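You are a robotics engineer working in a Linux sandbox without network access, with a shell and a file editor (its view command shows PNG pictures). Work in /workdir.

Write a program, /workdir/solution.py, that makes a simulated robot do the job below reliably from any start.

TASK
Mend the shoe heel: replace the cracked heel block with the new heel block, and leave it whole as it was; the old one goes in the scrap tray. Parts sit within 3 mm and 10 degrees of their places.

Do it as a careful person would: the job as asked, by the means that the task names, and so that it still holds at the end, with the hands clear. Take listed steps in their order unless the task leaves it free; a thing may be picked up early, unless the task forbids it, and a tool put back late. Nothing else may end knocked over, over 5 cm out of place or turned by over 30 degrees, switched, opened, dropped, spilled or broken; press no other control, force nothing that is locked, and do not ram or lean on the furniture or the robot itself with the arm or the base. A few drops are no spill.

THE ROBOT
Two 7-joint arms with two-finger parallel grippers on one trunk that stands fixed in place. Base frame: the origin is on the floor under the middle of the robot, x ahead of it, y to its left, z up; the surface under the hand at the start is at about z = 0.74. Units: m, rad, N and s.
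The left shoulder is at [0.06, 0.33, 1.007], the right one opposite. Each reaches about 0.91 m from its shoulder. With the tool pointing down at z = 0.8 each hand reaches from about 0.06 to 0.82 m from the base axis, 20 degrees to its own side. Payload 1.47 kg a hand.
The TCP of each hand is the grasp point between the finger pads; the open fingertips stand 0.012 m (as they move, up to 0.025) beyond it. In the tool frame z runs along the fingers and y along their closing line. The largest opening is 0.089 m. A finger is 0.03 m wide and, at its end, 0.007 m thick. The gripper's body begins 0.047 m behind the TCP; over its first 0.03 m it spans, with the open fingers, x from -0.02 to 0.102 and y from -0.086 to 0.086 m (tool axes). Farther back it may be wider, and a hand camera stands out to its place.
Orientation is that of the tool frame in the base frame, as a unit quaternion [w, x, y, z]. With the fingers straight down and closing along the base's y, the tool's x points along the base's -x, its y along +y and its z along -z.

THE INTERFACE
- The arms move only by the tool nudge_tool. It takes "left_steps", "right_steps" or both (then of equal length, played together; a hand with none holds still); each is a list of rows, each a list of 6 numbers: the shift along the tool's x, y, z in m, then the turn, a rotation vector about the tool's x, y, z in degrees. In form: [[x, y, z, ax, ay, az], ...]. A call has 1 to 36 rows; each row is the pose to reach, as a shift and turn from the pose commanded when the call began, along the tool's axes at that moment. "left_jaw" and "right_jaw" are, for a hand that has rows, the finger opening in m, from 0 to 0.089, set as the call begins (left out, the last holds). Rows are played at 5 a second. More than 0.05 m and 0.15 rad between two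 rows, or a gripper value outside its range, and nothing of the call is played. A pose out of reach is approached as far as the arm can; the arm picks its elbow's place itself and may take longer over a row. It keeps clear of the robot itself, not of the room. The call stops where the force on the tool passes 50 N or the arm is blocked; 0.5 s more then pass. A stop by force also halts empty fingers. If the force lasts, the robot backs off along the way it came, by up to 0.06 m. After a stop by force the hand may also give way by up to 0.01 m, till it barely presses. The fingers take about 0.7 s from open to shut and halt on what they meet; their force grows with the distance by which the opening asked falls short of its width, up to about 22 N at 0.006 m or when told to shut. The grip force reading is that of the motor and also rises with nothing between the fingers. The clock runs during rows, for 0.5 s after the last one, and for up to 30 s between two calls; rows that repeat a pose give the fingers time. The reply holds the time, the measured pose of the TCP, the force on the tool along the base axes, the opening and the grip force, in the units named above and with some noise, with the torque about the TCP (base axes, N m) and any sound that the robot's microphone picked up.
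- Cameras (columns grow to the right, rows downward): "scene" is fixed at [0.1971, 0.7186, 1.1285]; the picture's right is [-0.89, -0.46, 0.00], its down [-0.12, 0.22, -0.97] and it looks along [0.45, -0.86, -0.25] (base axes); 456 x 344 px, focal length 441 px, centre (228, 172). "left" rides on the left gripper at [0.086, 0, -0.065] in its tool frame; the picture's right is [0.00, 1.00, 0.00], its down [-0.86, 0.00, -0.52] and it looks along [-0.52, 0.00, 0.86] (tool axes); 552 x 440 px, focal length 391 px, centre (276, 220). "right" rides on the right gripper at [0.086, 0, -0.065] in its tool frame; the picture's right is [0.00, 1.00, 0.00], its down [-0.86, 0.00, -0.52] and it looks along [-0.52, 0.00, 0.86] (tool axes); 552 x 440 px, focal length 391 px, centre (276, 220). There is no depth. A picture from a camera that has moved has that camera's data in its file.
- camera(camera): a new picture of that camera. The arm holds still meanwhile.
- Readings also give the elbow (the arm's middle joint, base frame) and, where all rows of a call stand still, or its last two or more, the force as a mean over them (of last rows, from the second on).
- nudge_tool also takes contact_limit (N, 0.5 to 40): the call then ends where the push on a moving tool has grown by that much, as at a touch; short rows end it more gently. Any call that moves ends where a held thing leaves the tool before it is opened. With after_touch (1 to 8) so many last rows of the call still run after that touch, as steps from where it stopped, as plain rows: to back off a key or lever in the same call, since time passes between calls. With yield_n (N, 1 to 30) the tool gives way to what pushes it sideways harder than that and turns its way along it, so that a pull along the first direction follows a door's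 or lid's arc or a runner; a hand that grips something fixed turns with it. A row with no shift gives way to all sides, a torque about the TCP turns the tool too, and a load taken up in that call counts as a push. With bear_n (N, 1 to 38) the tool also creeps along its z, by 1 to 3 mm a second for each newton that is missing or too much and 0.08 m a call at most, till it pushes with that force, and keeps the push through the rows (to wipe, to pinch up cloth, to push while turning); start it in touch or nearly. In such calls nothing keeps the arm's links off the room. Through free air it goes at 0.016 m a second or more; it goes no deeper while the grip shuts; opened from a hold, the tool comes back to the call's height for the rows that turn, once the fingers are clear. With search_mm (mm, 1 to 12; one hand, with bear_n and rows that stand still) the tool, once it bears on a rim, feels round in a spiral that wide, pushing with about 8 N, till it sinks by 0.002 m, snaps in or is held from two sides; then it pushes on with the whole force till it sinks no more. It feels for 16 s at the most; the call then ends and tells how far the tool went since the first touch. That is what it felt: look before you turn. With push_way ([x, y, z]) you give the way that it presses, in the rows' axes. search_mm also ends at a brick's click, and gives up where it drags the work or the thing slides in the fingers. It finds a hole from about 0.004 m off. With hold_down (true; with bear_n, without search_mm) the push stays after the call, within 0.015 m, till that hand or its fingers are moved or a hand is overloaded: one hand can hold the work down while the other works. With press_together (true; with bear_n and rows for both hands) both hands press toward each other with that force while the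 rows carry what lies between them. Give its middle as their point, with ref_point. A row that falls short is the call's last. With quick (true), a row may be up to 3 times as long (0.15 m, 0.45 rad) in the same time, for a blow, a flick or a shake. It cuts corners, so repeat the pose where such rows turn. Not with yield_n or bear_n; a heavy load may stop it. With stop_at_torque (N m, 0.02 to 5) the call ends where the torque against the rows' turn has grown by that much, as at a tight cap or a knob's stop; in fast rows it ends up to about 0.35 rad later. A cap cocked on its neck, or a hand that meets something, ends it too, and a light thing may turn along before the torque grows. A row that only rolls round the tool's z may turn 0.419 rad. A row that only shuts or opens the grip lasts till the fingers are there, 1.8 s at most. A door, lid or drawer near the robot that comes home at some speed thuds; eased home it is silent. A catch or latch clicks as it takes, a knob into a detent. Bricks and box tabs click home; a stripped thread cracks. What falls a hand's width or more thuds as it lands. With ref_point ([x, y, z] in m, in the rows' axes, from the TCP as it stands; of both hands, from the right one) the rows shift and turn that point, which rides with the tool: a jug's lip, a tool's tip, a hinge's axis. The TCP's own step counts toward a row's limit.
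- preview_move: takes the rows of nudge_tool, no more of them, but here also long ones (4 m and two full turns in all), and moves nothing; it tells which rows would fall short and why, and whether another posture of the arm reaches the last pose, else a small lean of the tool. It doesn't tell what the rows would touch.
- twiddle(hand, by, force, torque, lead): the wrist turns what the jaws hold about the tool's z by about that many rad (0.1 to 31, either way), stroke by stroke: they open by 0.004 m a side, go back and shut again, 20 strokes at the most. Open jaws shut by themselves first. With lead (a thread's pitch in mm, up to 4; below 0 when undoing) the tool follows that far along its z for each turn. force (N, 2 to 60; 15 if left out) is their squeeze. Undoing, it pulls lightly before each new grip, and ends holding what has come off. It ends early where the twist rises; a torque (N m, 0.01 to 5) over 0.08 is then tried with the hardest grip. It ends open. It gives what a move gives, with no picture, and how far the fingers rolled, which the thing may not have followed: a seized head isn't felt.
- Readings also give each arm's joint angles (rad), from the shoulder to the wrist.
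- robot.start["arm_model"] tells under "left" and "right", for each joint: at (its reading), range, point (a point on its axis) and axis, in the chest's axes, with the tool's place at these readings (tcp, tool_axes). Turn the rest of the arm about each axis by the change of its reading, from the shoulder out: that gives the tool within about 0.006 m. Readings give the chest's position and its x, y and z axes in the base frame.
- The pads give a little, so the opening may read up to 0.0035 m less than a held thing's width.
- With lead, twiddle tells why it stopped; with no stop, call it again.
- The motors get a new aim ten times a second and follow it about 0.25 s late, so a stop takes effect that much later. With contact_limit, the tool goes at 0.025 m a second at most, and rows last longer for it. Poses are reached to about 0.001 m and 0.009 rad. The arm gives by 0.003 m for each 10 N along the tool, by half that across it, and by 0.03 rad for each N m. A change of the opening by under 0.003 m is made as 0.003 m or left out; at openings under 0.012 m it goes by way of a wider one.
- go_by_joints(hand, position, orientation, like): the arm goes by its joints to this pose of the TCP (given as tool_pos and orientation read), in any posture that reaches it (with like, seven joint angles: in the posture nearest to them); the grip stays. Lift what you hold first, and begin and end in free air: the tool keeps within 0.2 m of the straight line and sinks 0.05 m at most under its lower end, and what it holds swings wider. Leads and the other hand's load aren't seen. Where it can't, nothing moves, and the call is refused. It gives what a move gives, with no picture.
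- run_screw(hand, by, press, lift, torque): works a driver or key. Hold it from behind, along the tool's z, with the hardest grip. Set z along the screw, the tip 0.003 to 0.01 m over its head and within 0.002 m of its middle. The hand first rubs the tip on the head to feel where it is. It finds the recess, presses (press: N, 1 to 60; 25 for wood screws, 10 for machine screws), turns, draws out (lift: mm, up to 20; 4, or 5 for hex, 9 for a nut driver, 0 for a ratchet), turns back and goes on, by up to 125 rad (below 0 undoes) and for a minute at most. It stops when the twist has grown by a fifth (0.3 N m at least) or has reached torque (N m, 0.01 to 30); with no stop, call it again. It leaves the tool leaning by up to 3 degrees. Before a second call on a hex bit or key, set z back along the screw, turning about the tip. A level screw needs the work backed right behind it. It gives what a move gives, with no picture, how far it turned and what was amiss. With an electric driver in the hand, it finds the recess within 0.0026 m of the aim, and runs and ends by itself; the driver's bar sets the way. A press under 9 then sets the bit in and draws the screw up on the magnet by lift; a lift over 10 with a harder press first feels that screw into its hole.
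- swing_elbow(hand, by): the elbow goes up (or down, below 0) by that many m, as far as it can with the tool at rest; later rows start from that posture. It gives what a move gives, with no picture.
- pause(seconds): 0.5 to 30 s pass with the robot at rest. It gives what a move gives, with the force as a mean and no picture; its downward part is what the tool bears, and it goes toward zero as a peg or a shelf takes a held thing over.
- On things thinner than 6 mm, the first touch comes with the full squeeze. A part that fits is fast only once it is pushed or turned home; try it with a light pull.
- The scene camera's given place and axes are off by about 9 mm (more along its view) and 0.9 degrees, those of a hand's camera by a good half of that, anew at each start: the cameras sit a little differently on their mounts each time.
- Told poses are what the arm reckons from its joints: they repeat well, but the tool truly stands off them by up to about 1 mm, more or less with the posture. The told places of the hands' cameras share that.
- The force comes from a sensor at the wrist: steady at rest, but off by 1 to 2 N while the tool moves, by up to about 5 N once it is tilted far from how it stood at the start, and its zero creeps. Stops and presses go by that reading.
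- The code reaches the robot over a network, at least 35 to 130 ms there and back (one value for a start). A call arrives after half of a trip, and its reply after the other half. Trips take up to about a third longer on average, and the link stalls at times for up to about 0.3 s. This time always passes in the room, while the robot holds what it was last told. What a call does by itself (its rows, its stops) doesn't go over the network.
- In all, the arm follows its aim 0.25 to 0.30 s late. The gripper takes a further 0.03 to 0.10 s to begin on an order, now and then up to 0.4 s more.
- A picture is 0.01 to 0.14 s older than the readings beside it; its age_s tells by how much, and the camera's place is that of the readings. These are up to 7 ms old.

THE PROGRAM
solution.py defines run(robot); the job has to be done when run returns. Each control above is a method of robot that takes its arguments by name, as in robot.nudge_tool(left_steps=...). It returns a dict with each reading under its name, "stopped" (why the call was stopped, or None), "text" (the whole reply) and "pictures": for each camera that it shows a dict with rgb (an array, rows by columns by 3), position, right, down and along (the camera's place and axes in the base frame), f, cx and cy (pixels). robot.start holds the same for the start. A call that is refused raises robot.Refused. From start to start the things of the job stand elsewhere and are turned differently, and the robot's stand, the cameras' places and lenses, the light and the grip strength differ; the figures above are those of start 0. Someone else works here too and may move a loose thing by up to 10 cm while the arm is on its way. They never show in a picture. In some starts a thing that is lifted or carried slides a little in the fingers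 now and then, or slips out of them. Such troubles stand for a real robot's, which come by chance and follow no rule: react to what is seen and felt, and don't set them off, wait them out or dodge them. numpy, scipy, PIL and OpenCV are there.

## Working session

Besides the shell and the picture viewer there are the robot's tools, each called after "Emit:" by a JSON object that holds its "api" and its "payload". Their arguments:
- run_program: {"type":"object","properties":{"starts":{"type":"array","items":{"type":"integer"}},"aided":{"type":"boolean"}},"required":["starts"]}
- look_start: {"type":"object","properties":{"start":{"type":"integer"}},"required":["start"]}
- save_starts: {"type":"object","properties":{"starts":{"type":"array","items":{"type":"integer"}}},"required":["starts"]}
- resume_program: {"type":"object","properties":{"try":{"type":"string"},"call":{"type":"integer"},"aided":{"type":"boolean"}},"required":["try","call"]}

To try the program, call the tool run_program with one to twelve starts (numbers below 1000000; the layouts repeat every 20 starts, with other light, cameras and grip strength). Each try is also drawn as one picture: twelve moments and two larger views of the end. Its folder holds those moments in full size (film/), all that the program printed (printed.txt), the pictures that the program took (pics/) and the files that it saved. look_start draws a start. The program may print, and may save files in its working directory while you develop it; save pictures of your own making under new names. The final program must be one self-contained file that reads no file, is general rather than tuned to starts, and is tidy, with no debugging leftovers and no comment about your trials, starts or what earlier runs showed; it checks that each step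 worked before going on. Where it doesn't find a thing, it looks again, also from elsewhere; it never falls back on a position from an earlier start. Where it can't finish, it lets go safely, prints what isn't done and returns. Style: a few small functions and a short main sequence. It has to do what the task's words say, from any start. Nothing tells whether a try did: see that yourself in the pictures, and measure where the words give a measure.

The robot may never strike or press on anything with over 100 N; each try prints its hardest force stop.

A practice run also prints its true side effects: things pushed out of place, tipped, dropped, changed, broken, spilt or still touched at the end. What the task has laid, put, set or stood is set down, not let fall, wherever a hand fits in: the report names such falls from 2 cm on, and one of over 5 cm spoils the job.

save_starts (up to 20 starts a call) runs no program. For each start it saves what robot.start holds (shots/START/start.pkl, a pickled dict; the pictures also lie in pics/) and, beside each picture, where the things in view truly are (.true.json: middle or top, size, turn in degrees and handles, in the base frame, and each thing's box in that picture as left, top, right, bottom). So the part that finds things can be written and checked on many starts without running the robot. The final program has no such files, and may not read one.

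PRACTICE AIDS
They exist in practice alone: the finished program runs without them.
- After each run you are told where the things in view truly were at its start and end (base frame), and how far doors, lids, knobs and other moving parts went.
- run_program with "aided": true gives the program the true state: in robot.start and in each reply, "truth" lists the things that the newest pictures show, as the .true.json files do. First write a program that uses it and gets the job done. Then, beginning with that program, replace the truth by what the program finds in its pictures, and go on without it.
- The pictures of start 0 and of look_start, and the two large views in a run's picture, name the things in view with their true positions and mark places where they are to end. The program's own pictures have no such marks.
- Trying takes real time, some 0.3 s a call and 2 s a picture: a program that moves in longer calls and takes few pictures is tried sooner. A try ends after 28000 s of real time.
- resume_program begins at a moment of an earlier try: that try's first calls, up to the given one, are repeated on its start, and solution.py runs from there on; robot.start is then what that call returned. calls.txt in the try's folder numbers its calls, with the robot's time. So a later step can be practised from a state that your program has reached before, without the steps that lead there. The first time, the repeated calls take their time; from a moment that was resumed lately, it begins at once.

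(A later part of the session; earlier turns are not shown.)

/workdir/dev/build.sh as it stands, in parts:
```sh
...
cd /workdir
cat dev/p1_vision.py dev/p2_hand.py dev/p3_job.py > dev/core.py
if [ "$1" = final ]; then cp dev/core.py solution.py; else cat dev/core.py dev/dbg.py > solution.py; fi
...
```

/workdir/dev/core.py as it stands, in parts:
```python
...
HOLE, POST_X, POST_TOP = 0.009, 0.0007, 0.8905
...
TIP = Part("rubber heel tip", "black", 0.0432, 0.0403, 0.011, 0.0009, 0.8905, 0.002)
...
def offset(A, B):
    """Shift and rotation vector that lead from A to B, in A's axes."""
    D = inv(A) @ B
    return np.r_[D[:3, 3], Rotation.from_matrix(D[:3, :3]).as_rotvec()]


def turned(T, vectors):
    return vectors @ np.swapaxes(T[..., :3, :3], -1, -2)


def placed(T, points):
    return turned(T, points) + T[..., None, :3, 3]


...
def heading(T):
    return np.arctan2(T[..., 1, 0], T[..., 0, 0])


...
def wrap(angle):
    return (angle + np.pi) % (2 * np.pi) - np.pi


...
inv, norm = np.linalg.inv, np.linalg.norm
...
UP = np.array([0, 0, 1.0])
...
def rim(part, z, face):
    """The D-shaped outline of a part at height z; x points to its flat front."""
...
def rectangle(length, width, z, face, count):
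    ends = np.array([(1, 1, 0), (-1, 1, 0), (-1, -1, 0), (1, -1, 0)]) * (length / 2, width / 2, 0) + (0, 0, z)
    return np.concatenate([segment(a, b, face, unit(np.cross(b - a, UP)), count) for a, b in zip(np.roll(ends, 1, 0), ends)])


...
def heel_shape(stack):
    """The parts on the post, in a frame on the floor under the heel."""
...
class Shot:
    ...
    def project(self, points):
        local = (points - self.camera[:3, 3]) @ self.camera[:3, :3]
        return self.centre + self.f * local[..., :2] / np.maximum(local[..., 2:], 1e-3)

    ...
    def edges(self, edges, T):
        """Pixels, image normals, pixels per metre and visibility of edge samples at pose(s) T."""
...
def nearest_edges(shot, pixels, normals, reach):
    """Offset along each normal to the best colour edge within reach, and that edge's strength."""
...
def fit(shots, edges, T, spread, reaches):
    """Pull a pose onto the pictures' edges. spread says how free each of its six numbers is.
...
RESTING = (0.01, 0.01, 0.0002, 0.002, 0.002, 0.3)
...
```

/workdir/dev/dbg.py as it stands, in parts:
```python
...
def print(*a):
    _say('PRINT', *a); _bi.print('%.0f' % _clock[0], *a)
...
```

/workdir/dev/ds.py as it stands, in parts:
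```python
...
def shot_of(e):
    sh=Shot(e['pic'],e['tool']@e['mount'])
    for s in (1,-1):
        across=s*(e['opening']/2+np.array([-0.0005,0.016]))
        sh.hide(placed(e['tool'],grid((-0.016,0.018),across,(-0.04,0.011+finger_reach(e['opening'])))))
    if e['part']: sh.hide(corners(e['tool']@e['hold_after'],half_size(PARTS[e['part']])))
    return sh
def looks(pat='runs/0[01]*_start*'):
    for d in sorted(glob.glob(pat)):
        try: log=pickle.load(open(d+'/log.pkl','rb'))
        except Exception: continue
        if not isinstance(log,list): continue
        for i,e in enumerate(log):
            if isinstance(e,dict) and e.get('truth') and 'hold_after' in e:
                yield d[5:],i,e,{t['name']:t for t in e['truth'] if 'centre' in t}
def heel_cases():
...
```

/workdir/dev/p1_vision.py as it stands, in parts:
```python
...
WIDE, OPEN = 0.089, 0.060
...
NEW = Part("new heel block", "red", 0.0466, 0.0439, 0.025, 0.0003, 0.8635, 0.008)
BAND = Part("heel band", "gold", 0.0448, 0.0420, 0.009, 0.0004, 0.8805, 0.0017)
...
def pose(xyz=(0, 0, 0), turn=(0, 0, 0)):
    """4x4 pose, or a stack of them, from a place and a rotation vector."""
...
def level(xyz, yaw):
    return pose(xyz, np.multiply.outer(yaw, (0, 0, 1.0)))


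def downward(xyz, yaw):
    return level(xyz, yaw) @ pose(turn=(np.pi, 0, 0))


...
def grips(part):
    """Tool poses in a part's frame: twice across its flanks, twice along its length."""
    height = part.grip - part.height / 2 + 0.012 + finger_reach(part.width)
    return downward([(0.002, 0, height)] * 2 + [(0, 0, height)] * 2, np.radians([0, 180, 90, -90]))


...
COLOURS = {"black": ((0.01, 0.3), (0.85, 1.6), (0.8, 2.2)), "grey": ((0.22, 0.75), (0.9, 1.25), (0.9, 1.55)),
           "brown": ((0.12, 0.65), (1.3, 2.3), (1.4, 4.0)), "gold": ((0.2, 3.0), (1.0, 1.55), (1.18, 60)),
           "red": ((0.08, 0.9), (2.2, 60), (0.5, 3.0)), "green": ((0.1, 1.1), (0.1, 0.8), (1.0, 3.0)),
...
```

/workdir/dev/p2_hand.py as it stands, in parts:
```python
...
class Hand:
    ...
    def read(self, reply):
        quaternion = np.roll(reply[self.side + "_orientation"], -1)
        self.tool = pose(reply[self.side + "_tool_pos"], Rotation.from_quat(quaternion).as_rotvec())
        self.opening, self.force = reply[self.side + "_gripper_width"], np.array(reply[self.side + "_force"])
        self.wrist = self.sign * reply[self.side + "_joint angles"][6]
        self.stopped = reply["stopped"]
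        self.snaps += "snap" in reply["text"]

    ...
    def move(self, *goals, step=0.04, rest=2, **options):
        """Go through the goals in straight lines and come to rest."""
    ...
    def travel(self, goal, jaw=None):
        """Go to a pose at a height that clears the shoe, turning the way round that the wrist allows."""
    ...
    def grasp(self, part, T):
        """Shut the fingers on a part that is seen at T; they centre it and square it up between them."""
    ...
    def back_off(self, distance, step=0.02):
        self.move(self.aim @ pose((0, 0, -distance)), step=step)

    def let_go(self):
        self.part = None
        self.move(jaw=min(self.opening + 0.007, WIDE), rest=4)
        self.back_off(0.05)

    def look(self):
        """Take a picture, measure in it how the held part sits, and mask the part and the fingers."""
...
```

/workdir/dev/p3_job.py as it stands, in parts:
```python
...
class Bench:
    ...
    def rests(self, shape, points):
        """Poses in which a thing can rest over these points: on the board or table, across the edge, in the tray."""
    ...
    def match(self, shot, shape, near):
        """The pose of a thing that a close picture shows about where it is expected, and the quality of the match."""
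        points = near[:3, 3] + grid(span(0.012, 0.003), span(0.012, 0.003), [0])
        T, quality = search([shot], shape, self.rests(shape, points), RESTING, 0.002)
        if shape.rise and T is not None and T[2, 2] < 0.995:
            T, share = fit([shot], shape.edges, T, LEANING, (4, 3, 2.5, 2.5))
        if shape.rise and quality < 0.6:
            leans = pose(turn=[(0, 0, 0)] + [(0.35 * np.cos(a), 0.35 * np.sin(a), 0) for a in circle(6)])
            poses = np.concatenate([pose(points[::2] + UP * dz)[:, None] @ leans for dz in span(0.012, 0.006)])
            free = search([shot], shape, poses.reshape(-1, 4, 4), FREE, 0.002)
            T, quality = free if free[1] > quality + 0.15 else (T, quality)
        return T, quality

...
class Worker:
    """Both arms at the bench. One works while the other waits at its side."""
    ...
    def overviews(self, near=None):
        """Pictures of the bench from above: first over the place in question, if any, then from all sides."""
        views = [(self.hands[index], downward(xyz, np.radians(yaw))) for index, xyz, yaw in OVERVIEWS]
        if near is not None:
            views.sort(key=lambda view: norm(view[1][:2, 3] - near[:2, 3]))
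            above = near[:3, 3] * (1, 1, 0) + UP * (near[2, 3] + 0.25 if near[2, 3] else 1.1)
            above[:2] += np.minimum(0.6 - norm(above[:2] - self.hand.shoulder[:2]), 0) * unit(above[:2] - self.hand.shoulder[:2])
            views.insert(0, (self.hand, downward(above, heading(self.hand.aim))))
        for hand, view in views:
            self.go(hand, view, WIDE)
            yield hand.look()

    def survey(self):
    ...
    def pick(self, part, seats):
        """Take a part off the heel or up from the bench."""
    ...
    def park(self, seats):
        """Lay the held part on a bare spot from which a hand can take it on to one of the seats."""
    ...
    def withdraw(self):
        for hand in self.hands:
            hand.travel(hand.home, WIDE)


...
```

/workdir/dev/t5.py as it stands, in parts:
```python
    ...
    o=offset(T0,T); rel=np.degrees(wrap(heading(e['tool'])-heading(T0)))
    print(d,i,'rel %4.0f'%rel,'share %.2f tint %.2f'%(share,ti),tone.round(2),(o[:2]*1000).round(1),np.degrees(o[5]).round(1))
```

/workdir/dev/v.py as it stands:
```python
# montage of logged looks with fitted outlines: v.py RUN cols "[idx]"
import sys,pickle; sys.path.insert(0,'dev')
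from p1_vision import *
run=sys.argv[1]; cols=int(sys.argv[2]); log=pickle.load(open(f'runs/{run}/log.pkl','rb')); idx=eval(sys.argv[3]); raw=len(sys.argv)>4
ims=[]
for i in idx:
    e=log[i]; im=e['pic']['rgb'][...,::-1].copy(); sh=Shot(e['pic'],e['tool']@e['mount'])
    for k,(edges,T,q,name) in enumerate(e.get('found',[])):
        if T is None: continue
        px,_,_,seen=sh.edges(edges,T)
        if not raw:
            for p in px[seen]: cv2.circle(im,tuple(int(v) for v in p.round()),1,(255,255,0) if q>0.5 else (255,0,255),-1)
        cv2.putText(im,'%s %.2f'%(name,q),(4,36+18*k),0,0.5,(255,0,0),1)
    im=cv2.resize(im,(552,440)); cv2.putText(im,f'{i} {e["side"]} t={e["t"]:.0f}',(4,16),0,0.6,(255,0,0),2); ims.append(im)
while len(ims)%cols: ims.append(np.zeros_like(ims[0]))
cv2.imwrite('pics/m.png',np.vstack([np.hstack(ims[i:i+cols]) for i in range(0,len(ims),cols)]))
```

View /workdir/pics/m.png

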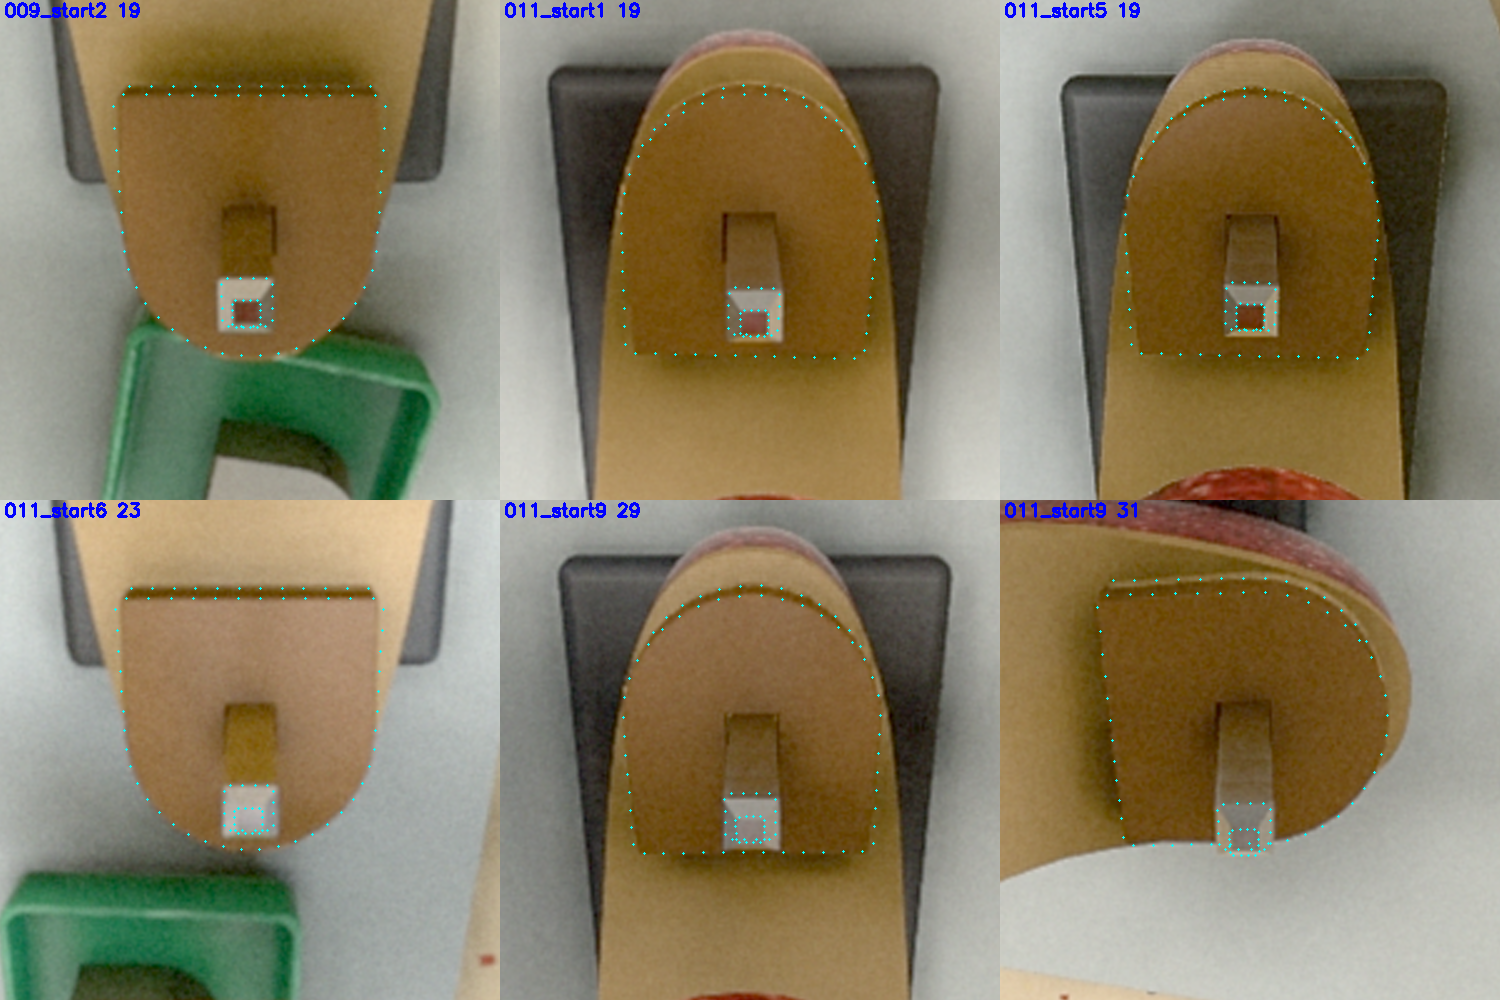

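```bash
cd /workdir && for r in 011_start7 011_start9; do echo == $r; grep -n -B7 -A14 "slipped" runs/$r/log.txt | cut -c1-220 | grep -v LOOK; done
```

```text
== 011_start7
47-  55.3 c27  << left -0.3 mm
49-  55.3 c28    search heel gold [8] 81  q 0.71 (0.4854 0.0245 -0.0003) y-115.0 t0.0 ERR 0.4 -0.5 -0.3 yaw 0.0 (true tilt 0) 0.1s
50-  57.6 c29      l 5 {'left_jaw': 0.0} [0.4849, 0.0238, 0.9014] F [0.2, -0.2, -0.1] w 0.0429 j7 -84  
52-  57.6 c30    hold heel band q 0.82 at [-1.1  0.  21.2] change [ 0. -0. -0.] [-0. -0. -0.] bias [-0.3 -0.2  0.2] ERR 0.4 -0.2 0.2 yaw 0.1 (true tilt 0)
53-  59.3 c31      l 9  [0.4845, 0.0235, 0.9391] F [0.1, -0.3, -0.2] w 0.0072 j7 -83 stopped in row 5 (left hand): the held thing left the tool; the commanded pose is now the  
54:  59.3 c31  PRINT Trying again: the heel band slipped out of the fingers.
55-  59.3 c31  >> recover heel band
56-  61.0 c32      l 4 {'left_jaw': 0.0142} [0.4844, 0.0233, 0.9393] F [0.0, -0.3, -0.3] w 0.0139 j7 -83  
57-  62.6 c33      l 5  [0.4844, 0.0236, 0.99] F [0.1, -0.1, -0.3] w 0.0139 j7 -82  
58-  62.6 c33  >> on_heel heel band
59-  63.9 c34      l 3 {'left_jaw': 0.06} [0.4852, 0.0245, 0.9598] F [0.0, -0.3, -0.2] w 0.06 j7 -83  
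61-  63.9 c35    search heel grey [10] 81  q 0.00 None  0.0s
62-  63.9 c35    search heel gold [10] 81  q 0.68 (0.4853 0.0245 -0.0001) y-114.0 t0.0 ERR 0.3 -0.5 -0.1 yaw 1.0 (true tilt 0) 0.1s
63-  63.9 c35  >> pick heel band
64-  65.4 c36      l 3 {'left_jaw': 0.06} [0.4848, 0.023, 0.961] F [-0.1, -0.3, -0.2] w 0.06 j7 -82  
66-  65.4 c37    search heel gold [11] 81  q 0.75 (0.4854 0.0244 -0.0001) y-113.8 t0.0 ERR 0.4 -0.6 -0.1 yaw 1.2 (true tilt 0) 0.1s
67-  66.9 c38      l 3 {'left_jaw': 0.06} [0.4846, 0.0228, 0.9611] F [0.1, -0.2, -0.2] w 0.06 j7 -82  
68-  66.9 c38  >> lower (0.4845 0.0225 0.9013) y-113.8 t0.0
== 011_start9
47-  54.2 c27  << left -0.7 mm
49-  54.2 c28    search heel gold [8] 81  q 0.77 (0.5317 -0.0042 -0.0003) y-77.6 t0.0 ERR -0.3 -0.2 -0.3 yaw -0.6 (true tilt 0) 0.1s
50-  56.4 c29      l 5 {'left_jaw': 0.0} [0.5321, -0.0057, 0.901] F [0.2, 0.1, 0.4] w 0.0427 j7 -55  
52-  56.4 c30    hold heel band q 0.79 at [-1.7  0.  20.8] change [-0. -0.  0.] [0. 0. 0.] bias [ 0.1  0.1 -0.2] ERR -0.2 -0.1 0.2 yaw -0.3 (true tilt 0)
53-  58.0 c31      l 9  [0.5322, -0.0055, 0.9404] F [0.0, 0.2, 0.2] w 0.0 j7 -53 stopped in row 6 (left hand): the held thing left the tool; the commanded pose is now the  
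54:  58.0 c31  PRINT Trying again: the heel band slipped out of the fingers.
55-  58.0 c31  >> recover heel band
56-  59.6 c32      l 4 {'left_jaw': 0.007} [0.5322, -0.0055, 0.9403] F [-0.1, 0.0, 0.3] w 0.0079 j7 -53  
57-  61.2 c33      l 5  [0.5322, -0.0056, 0.9907] F [0.0, 0.0, 0.2] w 0.0079 j7 -52  
58-  61.2 c33  >> on_heel heel band
59-  62.4 c34      l 3 {'left_jaw': 0.06} [0.5315, -0.0038, 0.9601] F [0.0, 0.0, 0.2] w 0.06 j7 -52  
61-  62.4 c35    search heel grey [10] 81  q 0.10 (0.5196 0.0086 -0.0000) y55.2 t0.0 ERR -12.4 12.6 -0.0 yaw 132.2 (true tilt 0) 0.1s
62-  62.4 c35    search heel gold [10] 81  q 0.74 (0.5315 -0.0038 -0.0000) y-77.9 t0.0 ERR -0.5 0.2 -0.0 yaw -0.9 (true tilt 0) 0.1s
63-  62.4 c35  >> pick heel band
64-  63.9 c36      l 3 {'left_jaw': 0.06} [0.5322, -0.0063, 0.9604] F [-0.1, 0.1, 0.5] w 0.06 j7 -52  
66-  63.9 c37    search heel gold [11] 81  q 0.77 (0.5315 -0.0041 -0.0000) y-76.6 t0.0 ERR -0.5 -0.1 -0.0 yaw 0.4 (true tilt 0) 0.1s
67-  65.3 c38      l 3 {'left_jaw': 0.06} [0.5322, -0.0061, 0.9614] F [0.0, -0.1, 0.3] w 0.06 j7 -52  
68-  65.3 c38  >> lower (0.5320 -0.0059 0.9013) y-76.6 t0.0
--
72-  68.7 c40    search heel gold [12] 81  q 0.71 (0.5319 -0.0048 -0.0002) y-77.3 t0.1 ERR -0.1 -0.8 -0.2 yaw -0.3 (true tilt 0) 0.1s
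73-  70.7 c41      l 5 {'left_jaw': 0.0} [0.532, -0.006, 0.9013] F [0.1, -0.3, 0.5] w 0.0427 j7 -54  
75-  70.7 c42    hold heel band q 0.82 at [-2.3  0.  21. ] change [ 0. -0. -0.] [ 0.  0. -0.] bias [ 0.2  0.1 -0.2] ERR -0.5 -0.7 0.3 yaw 0.2 (true tilt 0)
76-  73.2 c43      l 9  [0.532, -0.0059, 0.9561] F [0.1, 0.2, -0.3] w 0.0427 j7 -52  
77-  73.2 c43  >> park
78-  77.2 c44      l 17  [0.6184, 0.417, 0.8623] F [0.1, 0.2, 0.1] w 0.0 j7 -103 stopped in row 15 (left hand): the held thing left the tool; the commanded pose is now the ['heard: thud']
79:  77.2 c44  PRINT Trying again: the heel band slipped out of the fingers.
80-  77.2 c44  >> recover heel band
81-  78.8 c45      l 4 {'left_jaw': 0.007} [0.6179, 0.4171, 0.8621] F [0.0, 0.0, 0.6] w 0.0079 j7 -104  
82-  80.4 c46      l 5  [0.6185, 0.4172, 0.9126] F [0.2, -0.1, 0.1] w 0.0079 j7 -101  
83-  80.4 c46  >> pick heel band
84-  82.0 c47      l 5 {'left_jaw': 0.06} [0.6188, 0.415, 0.8252] F [0.0, 0.4, 0.2] w 0.06 j7 -105  
86-  82.0 c48    search heel band gold [14] 81  q 0.29 (0.6345 0.4301 0.7445) y97.0 t0.0 ERR 1.5 -18.9 0.5 yaw -179.0 (true tilt 0) 0.1s
87-  82.0 c48    search heel band gold [14] 1435 free q 0.37 (0.6305 0.4311 0.7538) y2.3 t25.9 ERR -2.5 -17.9 9.8 yaw 86.3 (true tilt 0) 0.2s
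88-  82.0 c48    search heel band gold [14] 19781  q 0.90 (0.6323 0.4486 0.7444) y-83.3 t0.0 ERR -0.7 -0.4 0.4 yaw 0.7 (true tilt 0) 0.2s
89-  85.3 c49      l 11 {'left_jaw': 0.06} [0.6327, 0.4468, 0.825] F [0.1, -0.1, 0.4] w 0.06 j7 -113  
91-  85.3 c50    search heel band gold [15] 81  q 0.90 (0.6326 0.4481 0.7444) y-83.1 t0.0 ERR -0.4 -0.9 0.4 yaw 0.9 (true tilt 0) 0.1s
92-  86.7 c51      l 3 {'left_jaw': 0.06} [0.6331, 0.446, 0.8252] F [0.1, 0.1, 0.3] w 0.06 j7 -113  
93-  86.7 c51  >> lower (0.6328 0.4461 0.7652) y-83.1 t0.0
```

```bash
cd /workdir && cat > dev/t7.py <<'EOF'
from ds import *
seen=set(); R=[]
for d,i,e,stack,T0 in heel_cases():
    if stack[-1] is TIP or (d,stack[-1].name) in seen or not e['part']: continue
    seen.add((d,stack[-1].name))
    sh=shot_of(e); top=stack[-1]; z=top.seat+top.height/2
    T,_=fit([sh],heel_shape(stack).edges,T0,RESTING,np.geomspace(6,2.5,7))
    rel=np.degrees(wrap(heading(e['tool'])-heading(T0)))
    Tr,qr=fit([sh],np.r_[rim(top,z,UP),rim(top,z-top.height,-UP)],T,RESTING,(3,2.5,2.5))
    out=[]
    for size,zz in ((0.0075,POST_TOP-0.0045),(0.0041,POST_TOP)):
        ed=rectangle(size,size,zz,UP,8); ed[:,0,0]+=POST_X; ed[:,3]=UP
        px,n,sc,vis=sh.edges(ed,Tr); miss,st=nearest_edges(sh,px,n,3.5)
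        P=placed(Tr,ed[:,0]); outn=rectangle(size,size,zz,UP,8)[:,3]
        gain=((sh.project(P+1e-3*turned(Tr,outn))-px)*n).sum(-1)
        m=(miss/gain).reshape(4,8)[:,1:-1]; out.append(np.median(m,1).round(2).tolist()+[np.median(st).round(0)])
    print(d,top.colour,'rel %4.0f'%rel,'rim %.2f'%qr,(offset(T0,Tr)[:2]*1000).round(1),'outer(+x,+y,-x,-y)',out[0],'inner',out[1])
EOF
python3 dev/t7.py | sed 's/np.float[0-9]*//g' | sort -k2,2 -k4,4n
```

```text
011_start1 brown rel -180 rim 0.28 [-1.2 -0.2] outer(+x,+y,-x,-y) [0.17, 0.55, -0.46, 0.26, (19.0)] inner [-0.11, -0.1, -0.34, -0.1, (18.0)]
011_start5 brown rel -179 rim 0.45 [0.3 0. ] outer(+x,+y,-x,-y) [0.04, 0.49, -0.5, 0.2, (19.0)] inner [-0.08, -0.05, -0.25, -0.11, (22.0)]
008_start2 brown rel   -1 rim 0.58 [-0.8 -0. ] outer(+x,+y,-x,-y) [0.19, 0.7, -0.67, 0.11, (19.0)] inner [0.21, -0.01, -0.77, -0.28, (22.0)]
008_start11 brown rel    0 rim 0.75 [-0.1  0.2] outer(+x,+y,-x,-y) [0.04, 0.11, 0.99, 0.8, (23.0)] inner [0.15, 0.43, 0.77, 0.19, (11.0)]
009_start2 brown rel   -0 rim 0.59 [ 0.  -0.5] outer(+x,+y,-x,-y) [0.21, 0.69, -0.54, 0.13, (22.0)] inner [0.16, -0.03, -0.74, -0.37, (21.0)]
009_start8 brown rel    0 rim 0.82 [-0.1 -0.1] outer(+x,+y,-x,-y) [-0.18, 0.98, 0.04, 0.08, (27.0)] inner [-0.16, 0.19, -0.51, -0.47, (25.0)]
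011_start3 brown rel   -0 rim 0.84 [0.9 0.1] outer(+x,+y,-x,-y) [-0.07, 0.66, 0.81, 0.09, (20.0)] inner [0.35, 0.26, 0.47, -0.32, (13.0)]
011_start4 brown rel   -0 rim 0.79 [1.8 0. ] outer(+x,+y,-x,-y) [-0.45, 0.78, 1.37, -0.13, (23.0)] inner [-0.3, 0.13, 1.05, -0.12, (12.0)]
011_start6 brown rel    0 rim 0.84 [ 2.1 -0.3] outer(+x,+y,-x,-y) [-0.02, 0.1, 1.01, 0.85, (19.0)] inner [0.22, 1.26, 0.53, 0.49, (13.0)]
009_start11 brown rel    1 rim 0.75 [-0.3  0.6] outer(+x,+y,-x,-y) [0.06, 0.63, 1.06, 0.39, (24.0)] inner [0.23, 0.04, 0.76, -0.38, (18.0)]
011_start12 brown rel    1 rim 0.79 [1.3 1.4] outer(+x,+y,-x,-y) [-0.13, 0.27, -0.16, 0.05, (29.0)] inner [0.19, -0.3, -0.54, 0.02, (30.0)]
009_start17 brown rel  177 rim 0.44 [-1.6 -0.3] outer(+x,+y,-x,-y) [0.51, 0.67, -0.45, 0.04, (22.0)] inner [0.24, 0.27, -0.17, -0.27, (12.0)]
011_start0 brown rel  179 rim 0.47 [-1.2 -0.7] outer(+x,+y,-x,-y) [0.75, 0.63, -0.54, 0.27, (23.0)] inner [0.37, 0.06, -0.2, -0.19, (10.0)]
011_start7 brown rel  180 rim 0.48 [-0.6 -0.6] outer(+x,+y,-x,-y) [-0.01, 0.67, -0.25, -0.02, (17.0)] inner [-0.41, 0.07, 0.1, -0.24, (21.0)]
011_start9 brown rel  180 rim 0.50 [-1.7  0.5] outer(+x,+y,-x,-y) [1.2, 0.69, -0.82, 0.09, (21.0)] inner [0.79, 0.08, -0.55, -0.19, (7.0)]
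008_start11 gold rel -180 rim 0.87 [ 0.6 -0.2] outer(+x,+y,-x,-y) [0.81, 1.18, 0.99, 1.11, (39.0)] inner [-0.34, 0.24, 0.82, 0.16, (38.0)]
009_start17 gold rel -179 rim 0.78 [-1.4  1.1] outer(+x,+y,-x,-y) [0.62, -0.26, -0.6, -0.68, (24.0)] inner [0.25, 1.11, -0.36, 0.71, (19.0)]
009_start11 gold rel    0 rim 0.86 [1.2 1. ] outer(+x,+y,-x,-y) [-0.38, 0.34, 0.13, 0.74, (26.0)] inner [-0.31, -0.48, -0.2, 0.15, (19.0)]
009_start8 gold rel   -0 rim 0.79 [ 1.1 -0.7] outer(+x,+y,-x,-y) [-0.52, 0.62, 0.3, 0.05, (26.0)] inner [-0.11, 0.16, -0.16, -0.22, (14.0)]
011_start12 gold rel    0 rim 0.72 [ 1.1 -0.8] outer(+x,+y,-x,-y) [-0.11, -0.17, -0.18, -0.87, (22.0)] inner [0.19, -0.65, -0.67, 0.6, (14.0)]
011_start3 gold rel   -0 rim 0.87 [2.  0.3] outer(+x,+y,-x,-y) [1.39, 0.93, 0.29, 1.1, (32.0)] inner [-0.05, 0.29, -0.05, -0.31, (15.0)]
011_start4 gold rel    0 rim 0.81 [1.  0.2] outer(+x,+y,-x,-y) [-0.38, 1.05, 0.54, 1.05, (23.0)] inner [-0.22, -0.31, 0.05, 0.4, (10.0)]
011_start6 gold rel    0 rim 0.84 [2.6 0. ] outer(+x,+y,-x,-y) [-0.42, 0.71, 0.59, 1.0, (20.0)] inner [-0.21, -0.51, 0.01, 0.52, (7.0)]
011_start0 gold rel    1 rim 0.87 [ 0.6 -1.2] outer(+x,+y,-x,-y) [0.31, 0.81, 0.72, -0.02, (17.0)] inner [0.6, 0.44, 0.14, -0.58, (10.0)]
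011_start7 gold rel    1 rim 0.82 [-0.6  0.5] outer(+x,+y,-x,-y) [0.45, -0.01, -0.2, -1.06, (24.0)] inner [0.85, -0.24, -0.64, 0.4, (15.0)]
011_start9 gold rel    2 rim 0.69 [ 0.5 -1. ] outer(+x,+y,-x,-y) [0.04, -1.05, -0.13, 0.57, (25.0)] inner [0.16, 0.25, -0.5, -0.21, (13.0)]
009_start2 gold rel  180 rim 0.51 [0.1 0.8] outer(+x,+y,-x,-y) [0.05, -0.37, -0.48, -0.7, (17.0)] inner [-0.33, -1.02, -0.41, 0.49, (20.0)]
011_start3 red rel   -1 rim 0.89 [1.7 1.2] outer(+x,+y,-x,-y) [-0.3, 0.02, 0.83, 0.72, (32.0)] inner [0.01, 1.3, 0.46, 0.35, (21.0)]
011_start7 red rel   -1 rim 0.84 [-1.  -0.1] outer(+x,+y,-x,-y) [0.81, 0.7, -0.33, 0.14, (29.0)] inner [1.08, 0.29, -0.84, -0.25, (12.0)]
008_start11 red rel    0 rim 0.91 [0.6 0.2] outer(+x,+y,-x,-y) [-0.18, 0.1, 0.73, 0.97, (25.0)] inner [-0.08, 1.2, 0.51, 0.22, (12.0)]
008_start2 red rel   -0 rim 0.89 [ 0.4 -0.8] outer(+x,+y,-x,-y) [-0.34, 0.87, 0.73, -0.04, (22.0)] inner [-0.05, 0.15, 0.3, -0.25, (9.0)]
009_start2 red rel   -0 rim 0.88 [1.1 0. ] outer(+x,+y,-x,-y) [-0.13, 0.55, 0.55, 0.14, (20.0)] inner [-0.1, 0.65, 0.08, 0.1, (9.0)]
009_start8 red rel   -0 rim 0.84 [ 1.3 -0.1] outer(+x,+y,-x,-y) [-0.17, 0.17, 0.86, -0.13, (33.0)] inner [0.19, -0.4, 0.43, 0.31, (14.0)]
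011_start0 red rel    0 rim 0.90 [-0.1 -0.9] outer(+x,+y,-x,-y) [0.38, 0.52, 0.09, 0.24, (21.0)] inner [0.72, 0.16, -0.57, -0.18, (11.0)]
011_start12 red rel   -0 rim 0.78 [ 1.3 -0.8] outer(+x,+y,-x,-y) [0.3, -0.14, 0.54, -0.9, (29.0)] inner [0.39, 1.21, 0.11, 0.54, (27.0)]
011_start4 red rel    0 rim 0.88 [ 1.4 -0.8] outer(+x,+y,-x,-y) [-0.09, 1.09, 0.57, -0.36, (23.0)] inner [0.22, 0.46, -0.02, -0.47, (11.0)]
011_start6 red rel   -0 rim 0.85 [ 3.2 -0.2] outer(+x,+y,-x,-y) [-0.27, 0.06, 0.85, 1.03, (27.0)] inner [0.2, 1.2, 0.35, 0.67, (15.0)]
009_start11 red rel    1 rim 0.93 [1.  0.7] outer(+x,+y,-x,-y) [-0.42, 0.51, 1.1, 0.55, (29.0)] inner [-0.37, -0.19, 0.83, -0.2, (15.0)]
009_start17 red rel    1 rim 0.87 [-0.3  0.2] outer(+x,+y,-x,-y) [0.22, 0.41, 0.51, 0.53, (31.0)] inner [0.39, -0.22, 0.19, -0.07, (19.0)]
011_start9 red rel    2 rim 0.85 [ 1.4 -1. ] outer(+x,+y,-x,-y) [-0.13, 0.77, 0.29, -0.08, (31.0)] inner [0.34, 0.29, 0.16, -0.28, (9.0)]
```

```bash
cd /workdir && cat > dev/t8.py <<'EOF'
from ds import *
from collections import defaultdict
D=defaultdict(list)
for d,i,e,tr in looks('runs/0[01][0-9]_start*'):
    if d[:3]<'008' or e['tool'][2,2]>-0.999: continue
    for edges,T,q,name in e.get('found',[])[:2]:
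        t=tr.get('heel lift' if name=='heel' else name)
        if t is None or q<0.55 or t.get('tilt') or name=='scrap tray': continue
        err=e['tool'][:3,:3].T@np.r_[T[:2,3]-t['centre'][:2],0]*1000
        top=np.median(placed(T,edges[:46,0])[:,2])
        if norm(err)<5 and e['tool'][2,3]-top<0.14: D[d,e['side']].append(((e['tool'][2,3]-top)*1000,err[0],err[1],np.degrees(wrap(heading(T)-np.radians(t['yaw'])))))
A=[]
for k,v in D.items():
    v=np.array(v)
    if len(v)<5: continue
    X=np.c_[np.ones(len(v)),(v[:,0]-15)/100]
    cx=np.linalg.lstsq(X,v[:,1],rcond=None)[0]; cy=np.linalg.lstsq(X,v[:,2],rcond=None)[0]
    print(k,len(v),'x',cx.round(2),'y',cy.round(2),'res',(v[:,1]-X@cx).std().round(2),'yaw',np.median(v[:,3]).round(1)); A.append(np.r_[cx,cy])
print(np.mean(A,0).round(2),np.std(A,0).round(2))
EOF
python3 dev/t8.py
```

```text
('008_start11', 'left') 16 x [-0.4   0.78] y [-0.02 -0.05] res 0.56 yaw 0.3
('008_start2', 'left') 24 x [0.08 1.93] y [ 0.13 -0.06] res 1.05 yaw -0.1
('008_start2', 'right') 6 x [-0.85  0.82] y [ 0.28 -0.13] res 0.18 yaw -0.4
('009_start11', 'left') 20 x [ 0.1  -0.03] y [ 0.27 -0.86] res 0.51 yaw 0.2
('009_start17', 'right') 19 x [0.31 0.78] y [-0.17  0.38] res 0.48 yaw 0.3
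('009_start2', 'left') 20 x [ 0.32 -0.01] y [0.07 0.25] res 0.47 yaw -0.1
('009_start8', 'left') 14 x [-0.27  0.4 ] y [ 0.5  -0.09] res 0.7 yaw -0.2
('011_start0', 'left') 13 x [-0.13  0.28] y [0.53 0.33] res 0.5 yaw 0.2
('011_start1', 'left') 7 x [0.13 0.65] y [ 0.32 -0.45] res 0.31 yaw 0.4
('011_start10', 'left') 20 x [  6.96 -11.52] y [-2.64  4.02] res 0.19 yaw -0.3
('011_start12', 'left') 15 x [ 0.96 -0.02] y [ 1.36 -0.26] res 0.39 yaw 0.3
('011_start3', 'left') 19 x [0.27 0.99] y [ 0.02 -0.4 ] res 0.45 yaw -0.5
('011_start4', 'left') 19 x [0.1  1.36] y [0.  0.1] res 0.38 yaw 0.2
('011_start5', 'left') 6 x [0.02 1.19] y [-0.9  0.1] res 0.35 yaw 0.3
('011_start6', 'left') 19 x [0.26 2.01] y [-0.23  0.49] res 0.88 yaw 0.1
('011_start7', 'left') 18 x [-0.07 -0.25] y [-0.16 -0.08] res 0.59 yaw 0.2
('011_start9', 'left') 22 x [0.27 0.28] y [0.32 0.16] res 0.5 yaw 0.4
[ 0.47 -0.02 -0.02  0.2 ] [1.66 2.94 0.79 1.01]
```

```bash
cd /workdir && python3 - <<'EOF'
p='dev/p1_vision.py'
s=open(p).read()
s=s.replace('(1.3, 2.3), (1.4, 4.0))','(1.3, 2.3), (1.3, 60))')
open(p,'w').write(s)
p='dev/p3_job.py'
s=open(p).read()
s=s.replace("(near[2, 3] + 0.25 if near[2, 3] else 1.1)","1.05")
s=s.replace("self.rests(shape, points), RESTING, 0.002)","self.rests(shape, points) @ level((0, 0, 0), heading(near)), RESTING, 0.002)")
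open(p,'w').write(s)
EOF
cat > dev/exp1.py <<'EOF'

def run(robot):
    w = Worker(robot); w.survey(); b = w.bench
    def flip(part):
        A = w.hand; B = [h for h in w.hands if h is not A][0]
        M = np.array([0.45, 0, 1.05])
        def side(h, yaw): return pose(M, (-h.sign * np.pi / 2, 0, 0)) @ downward((0, 0, 0), yaw)
        ta = side(A, -A.sign * np.pi / 2)
        A.travel(downward(M + (0, A.sign * 0.1, 0), -A.sign * np.pi / 2)); A.move(ta)
        A.look()
        P = A.tool @ A.hold @ pose(turn=(np.pi, 0, 0))
        tools = P @ grips(part)
        tb = tools[np.argmax(tools[:, 0, 0])]
        B.travel(downward(M + (0, B.sign * 0.2, 0), 0), OPEN); B.move(tb @ pose((0, 0, -0.06)))
        B.look()
        B.move(tb, step=0.005, contact_limit=4)
        B.look(); robot.camera(camera='scene')
        B.move(jaw=0, rest=5)
        A.let_go()
        B.grasp(part, P)
        B.back_off(0.05)
        B.move(downward(M + (0, B.sign * 0.12, 0), 0))
        A.move(downward(M + (0, A.sign * 0.2, 0), -A.sign * np.pi / 2))
        B.look()
        w.hand = B
        w.park(b.seats); B.look()
    for part in (TIP, BAND, NEW):
        w.pick(part, b.seats); flip(part)
    w.withdraw()
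EOF
cat dev/p1_vision.py dev/p2_hand.py dev/p3_job.py dev/exp1.py dev/dbg.py > solution.py; python3 -c "import solution"
```

```text
(no output)
```

Emit:
{"api": "run_program", "payload": {"starts": [0], "aided": true}}

```text
start 0: the program ran to its end; ended at 226 s after 119 calls; force stops 0; side effects: none; picture: runs/012_start0/film.png
truly, at the start (base frame, m): upturned shoe middle [0.538, -0.205, 0.823], turned -88.0 degrees; heel lift middle [0.536, -0.121, 0.847], turned -88.0 degrees; new heel block middle [0.594, -0.429, 0.752], turned -160.0 degrees; heel band middle [0.536, -0.121, 0.88], turned -88.0 degrees; rubber heel tip middle [0.536, -0.121, 0.891], turned -88.0 degrees; cracked heel block middle [0.536, -0.121, 0.863], turned -88.0 degrees; scrap tray top [0.49, 0.1, 0.756], turned -85.0 degrees; scrap tray middle [0.49, 0.1, 0.764], turned -85.0 degrees
truly, at the end (base frame, m): upturned shoe middle [0.538, -0.205, 0.823], turned -88.0 degrees; heel lift middle [0.536, -0.121, 0.847], turned -88.0 degrees; new heel block middle [0.45, 0.258, 0.752], turned 91.0 degrees; heel band middle [0.526, -0.538, 0.744], turned 91.0 degrees; cracked heel block middle [0.536, -0.121, 0.863], turned -88.0 degrees; scrap tray top [0.49, 0.1, 0.756], turned -85.0 degrees
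t=226 calls=119 pics=34
```

```bash
cd /workdir && sed -n 24,75p runs/012_start0/log.txt | cut -c1-200; grep -c LOOK runs/012_start0/log.txt; grep LOOK runs/012_start0/log.txt | awk '{print $4,$5}' | tr '\n' ' '; ls runs/012_start0/pics | grep scene; python3 dev/v.py 012_start0 3 "[6,7,8,9,10,12]" raw
```

```text
  31.8 c15    hold rubber heel tip q 0.61 at [-2.2  0.  20.9] change [-0. -0.  0.] [-0.  0.  0.] bias [-2.7 -2.2 -0.4] ERR -0.7 0.2 -0.3 yaw -0.4 (true tilt 0)
  34.5 c16      l 9  [0.5351, -0.1224, 0.9663] F [-0.2, 0.1, -0.2] w 0.0413 j7 -46  ['heard: pop']
  37.4 c17      l 11  [0.4499, 0.0993, 1.0494] F [0.2, 0.1, -0.1] w 0.0413 j7 -58  
  40.9 c18      l 14  [0.45, 0.0003, 1.0496] F [0.6, 1.4, -0.6] w 0.0413 j7 -137  
  40.9 c18  LOOK #6 left (0.4500 0.0003 1.0496) y18.5 t89.9
  40.9 c19    hold rubber heel tip q 0.70 at [-4.1 -0.1 22.1] change [-1.9  0.1 -1.2] [ 0.  -0.8  0. ] bias [-2.7 -2.2 -0.4] ERR -0.9 -1.8 -1.5 yaw 79.5 (true tilt 90)
  44.5 c20      r 13 {'right_jaw': 0.06} [0.4504, -0.1996, 1.05] F [0.1, 0.0, -0.2] w 0.06 j7 20  
  48.0 c21      r 14  [0.4502, -0.1027, 1.0467] F [0.1, -0.1, -0.2] w 0.06 j7 -47  
  48.0 c21  LOOK #7 right (0.4502 -0.1027 1.0467) y0.2 t89.1
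  51.8 c23      r 15 {'contact_limit': 4} [0.4502, -0.0422, 1.0458] F [0.3, -0.2, 0.0] w 0.06 j7 -47  
  51.8 c23  LOOK #8 right (0.4502 -0.0422 1.0458) y0.2 t89.0
  54.2 c26      r 5 {'right_jaw': 0.0} [0.4506, -0.0423, 1.047] F [-0.3, -1.2, 3.0] w 0.0432 j7 -47  
  55.9 c27      l 4 {'left_jaw': 0.0483} [0.4501, 0.0003, 1.0503] F [0.4, 1.3, 0.0] w 0.0485 j7 -137  
  57.5 c28      l 5  [0.4502, 0.0507, 1.0498] F [0.6, 1.3, 0.1] w 0.0485 j7 -136  
  59.2 c29      r 5 {'right_jaw': 0.0} [0.4505, -0.0426, 1.0457] F [0.1, 0.0, -0.2] w 0.0432 j7 -47  
  59.2 c29  LOOK #9 right (0.4505 -0.0426 1.0457) y0.2 t89.2
  59.2 c30    hold rubber heel tip q 0.52 at [-0.4 -0.  20.8] change [0. 0. 0.] [ 0. -0.  0.] bias [0.1 2.9 0.3] ERR 0.1 -2.8 0.4 yaw 114.1 (true tilt 90)
  61.0 c31      r 5  [0.45, -0.0925, 1.0462] F [0.0, 0.1, -0.1] w 0.0432 j7 -47  
  64.5 c32      r 14  [0.4504, -0.1196, 1.0505] F [0.4, 0.0, -0.5] w 0.0432 j7 29  
  68.0 c33      l 14  [0.4503, 0.1997, 1.0498] F [0.2, 0.1, 0.1] w 0.0485 j7 -69  
  68.0 c33  LOOK #10 right (0.4504 -0.1196 1.0505) y-0.2 t0.1
  68.0 c34    hold rubber heel tip q 0.27 at [-0.4 -0.  20.8] change [0. 0. 0.] [-0.  0. -0.] bias [0.1 2.9 0.3] ERR -0.0 0.4 2.7 yaw -0.2 (true tilt 179)
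  68.0 c34  >> park
  71.7 c35      l 11  [0.3002, 0.4204, 1.1297] F [0.3, -0.3, 0.1] w 0.0485 j7 -69  
  76.0 c36      r 18  [0.6291, -0.5482, 0.8356] F [0.1, -0.1, -0.3] w 0.0432 j7 -34  
  76.0 c36  LOOK #11 right (0.6291 -0.5482 0.8356) y1.9 t0.4
  76.0 c37    hold rubber heel tip q 0.61 at [-0.4 -0.1 20.8] change [ 0.1 -0.  -0.1] [ 0.7 -0.2  0.1] bias [0.1 2.9 0.3] ERR -0.4 -0.1 2.8 yaw 0.1 (true tilt 179)
  76.0 c37  >> set_down (0.6309 -0.5482 0.7455) y91.9 t0.0
  77.4 c38      r 3  [0.6304, -0.5485, 0.8013] F [0.3, -0.1, -0.3] w 0.0432 j7 -34  
  77.4 c38  >> lower (0.6310 -0.5482 0.7723) y1.8 t0.7
  79.5 c39      r 7 {'contact_limit': 3} [0.6309, -0.5486, 0.7719] F [0.2, -0.2, -0.3] w 0.0432 j7 -35  
  79.5 c39  << left -0.4 mm
  79.5 c39  >> lower (0.6310 -0.5482 0.7663) y1.8 t0.7
  80.8 c40      r 8 {'contact_limit': 3} [0.6312, -0.5484, 0.769] F [0.3, 0.0, 0.1] w 0.0432 j7 -35 stopped in row 3 (right hand): the force on the tool changed by as much as was asked; the  
  80.8 c40  << left 2.7 mm
  82.5 c41      r 4 {'right_jaw': 0.0502} [0.6312, -0.5485, 0.769] F [0.3, -0.1, 0.1] w 0.0499 j7 -36  
  84.2 c42      r 5  [0.6304, -0.5482, 0.819] F [0.2, -0.2, 0.1] w 0.0499 j7 -34  
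  84.2 c42  LOOK #12 right (0.6304 -0.5482 0.8190) y2.1 t0.5
  84.2 c43  >> pick heel band
  88.4 c44      r 17  [0.2999, -0.4187, 1.1291] F [0.1, -0.5, 0.1] w 0.0499 j7 -72  
  93.3 c45      l 20 {'left_jaw': 0.06} [0.5329, -0.1242, 0.9627] F [-0.1, 0.1, 0.1] w 0.0595 j7 -43  
  94.8 c46      l 4  [0.5347, -0.1231, 0.9619] F [-0.1, -0.2, 0.4] w 0.0595 j7 -43  
  94.8 c46  LOOK #13 left (0.5347 -0.1231 0.9619) y-88.3 t0.2
  94.8 c47    search heel gold [13] 81  q 0.73 (0.5351 -0.1212 -0.0000) y-88.3 t0.0 ERR -0.9 -0.2 -0.0 yaw -0.3 (true tilt 0) 0.1s
  96.3 c48      l 3 {'left_jaw': 0.06} [0.5347, -0.1231, 0.962] F [-0.1, -0.1, 0.4] w 0.0595 j7 -43  
  96.3 c48  >> lower (0.5352 -0.1232 0.9013) y-88.3 t0.0
 100.0 c49      l 14 {'contact_limit': 4} [0.5357, -0.1235, 0.9013] F [0.1, 0.2, 0.3] w 0.0595 j7 -44  
 100.0 c49  << left 0.0 mm
 100.0 c49  LOOK #14 left (0.5357 -0.1235 0.9013) y-88.4 t0.1
 100.0 c50    search heel gold [14] 81  q 0.71 (0.5351 -0.1202 -0.0000) y-88.3 t0.0 ERR -0.9 0.8 -0.0 yaw -0.3 (true tilt 0) 0.1s
 102.1 c51      l 5 {'left_jaw': 0.0} [0.5357, -0.1237, 0.9018] F [-0.1, 0.3, 2.5] w 0.0427 j7 -44  
 102.1 c51  LOOK #15 left (0.5357 -0.1237 0.9018) y-88.4 t0.2
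34
#0 right #1 left #2 left #3 left #4 left #5 left #6 left #7 right #8 right #9 right #10 right #11 right #12 right #13 left #14 left #15 left #16 left #17 right #18 right #19 right #20 right #21 right #22 right #23 right #24 right #25 right #26 right #27 right #28 left #29 left #30 left #31 left #32 left #33 left 000_scene.json
000_scene.png
032_scene.json
032_scene.png
080_scene.json
080_scene.png
124_scene.json
124_scene.png
```

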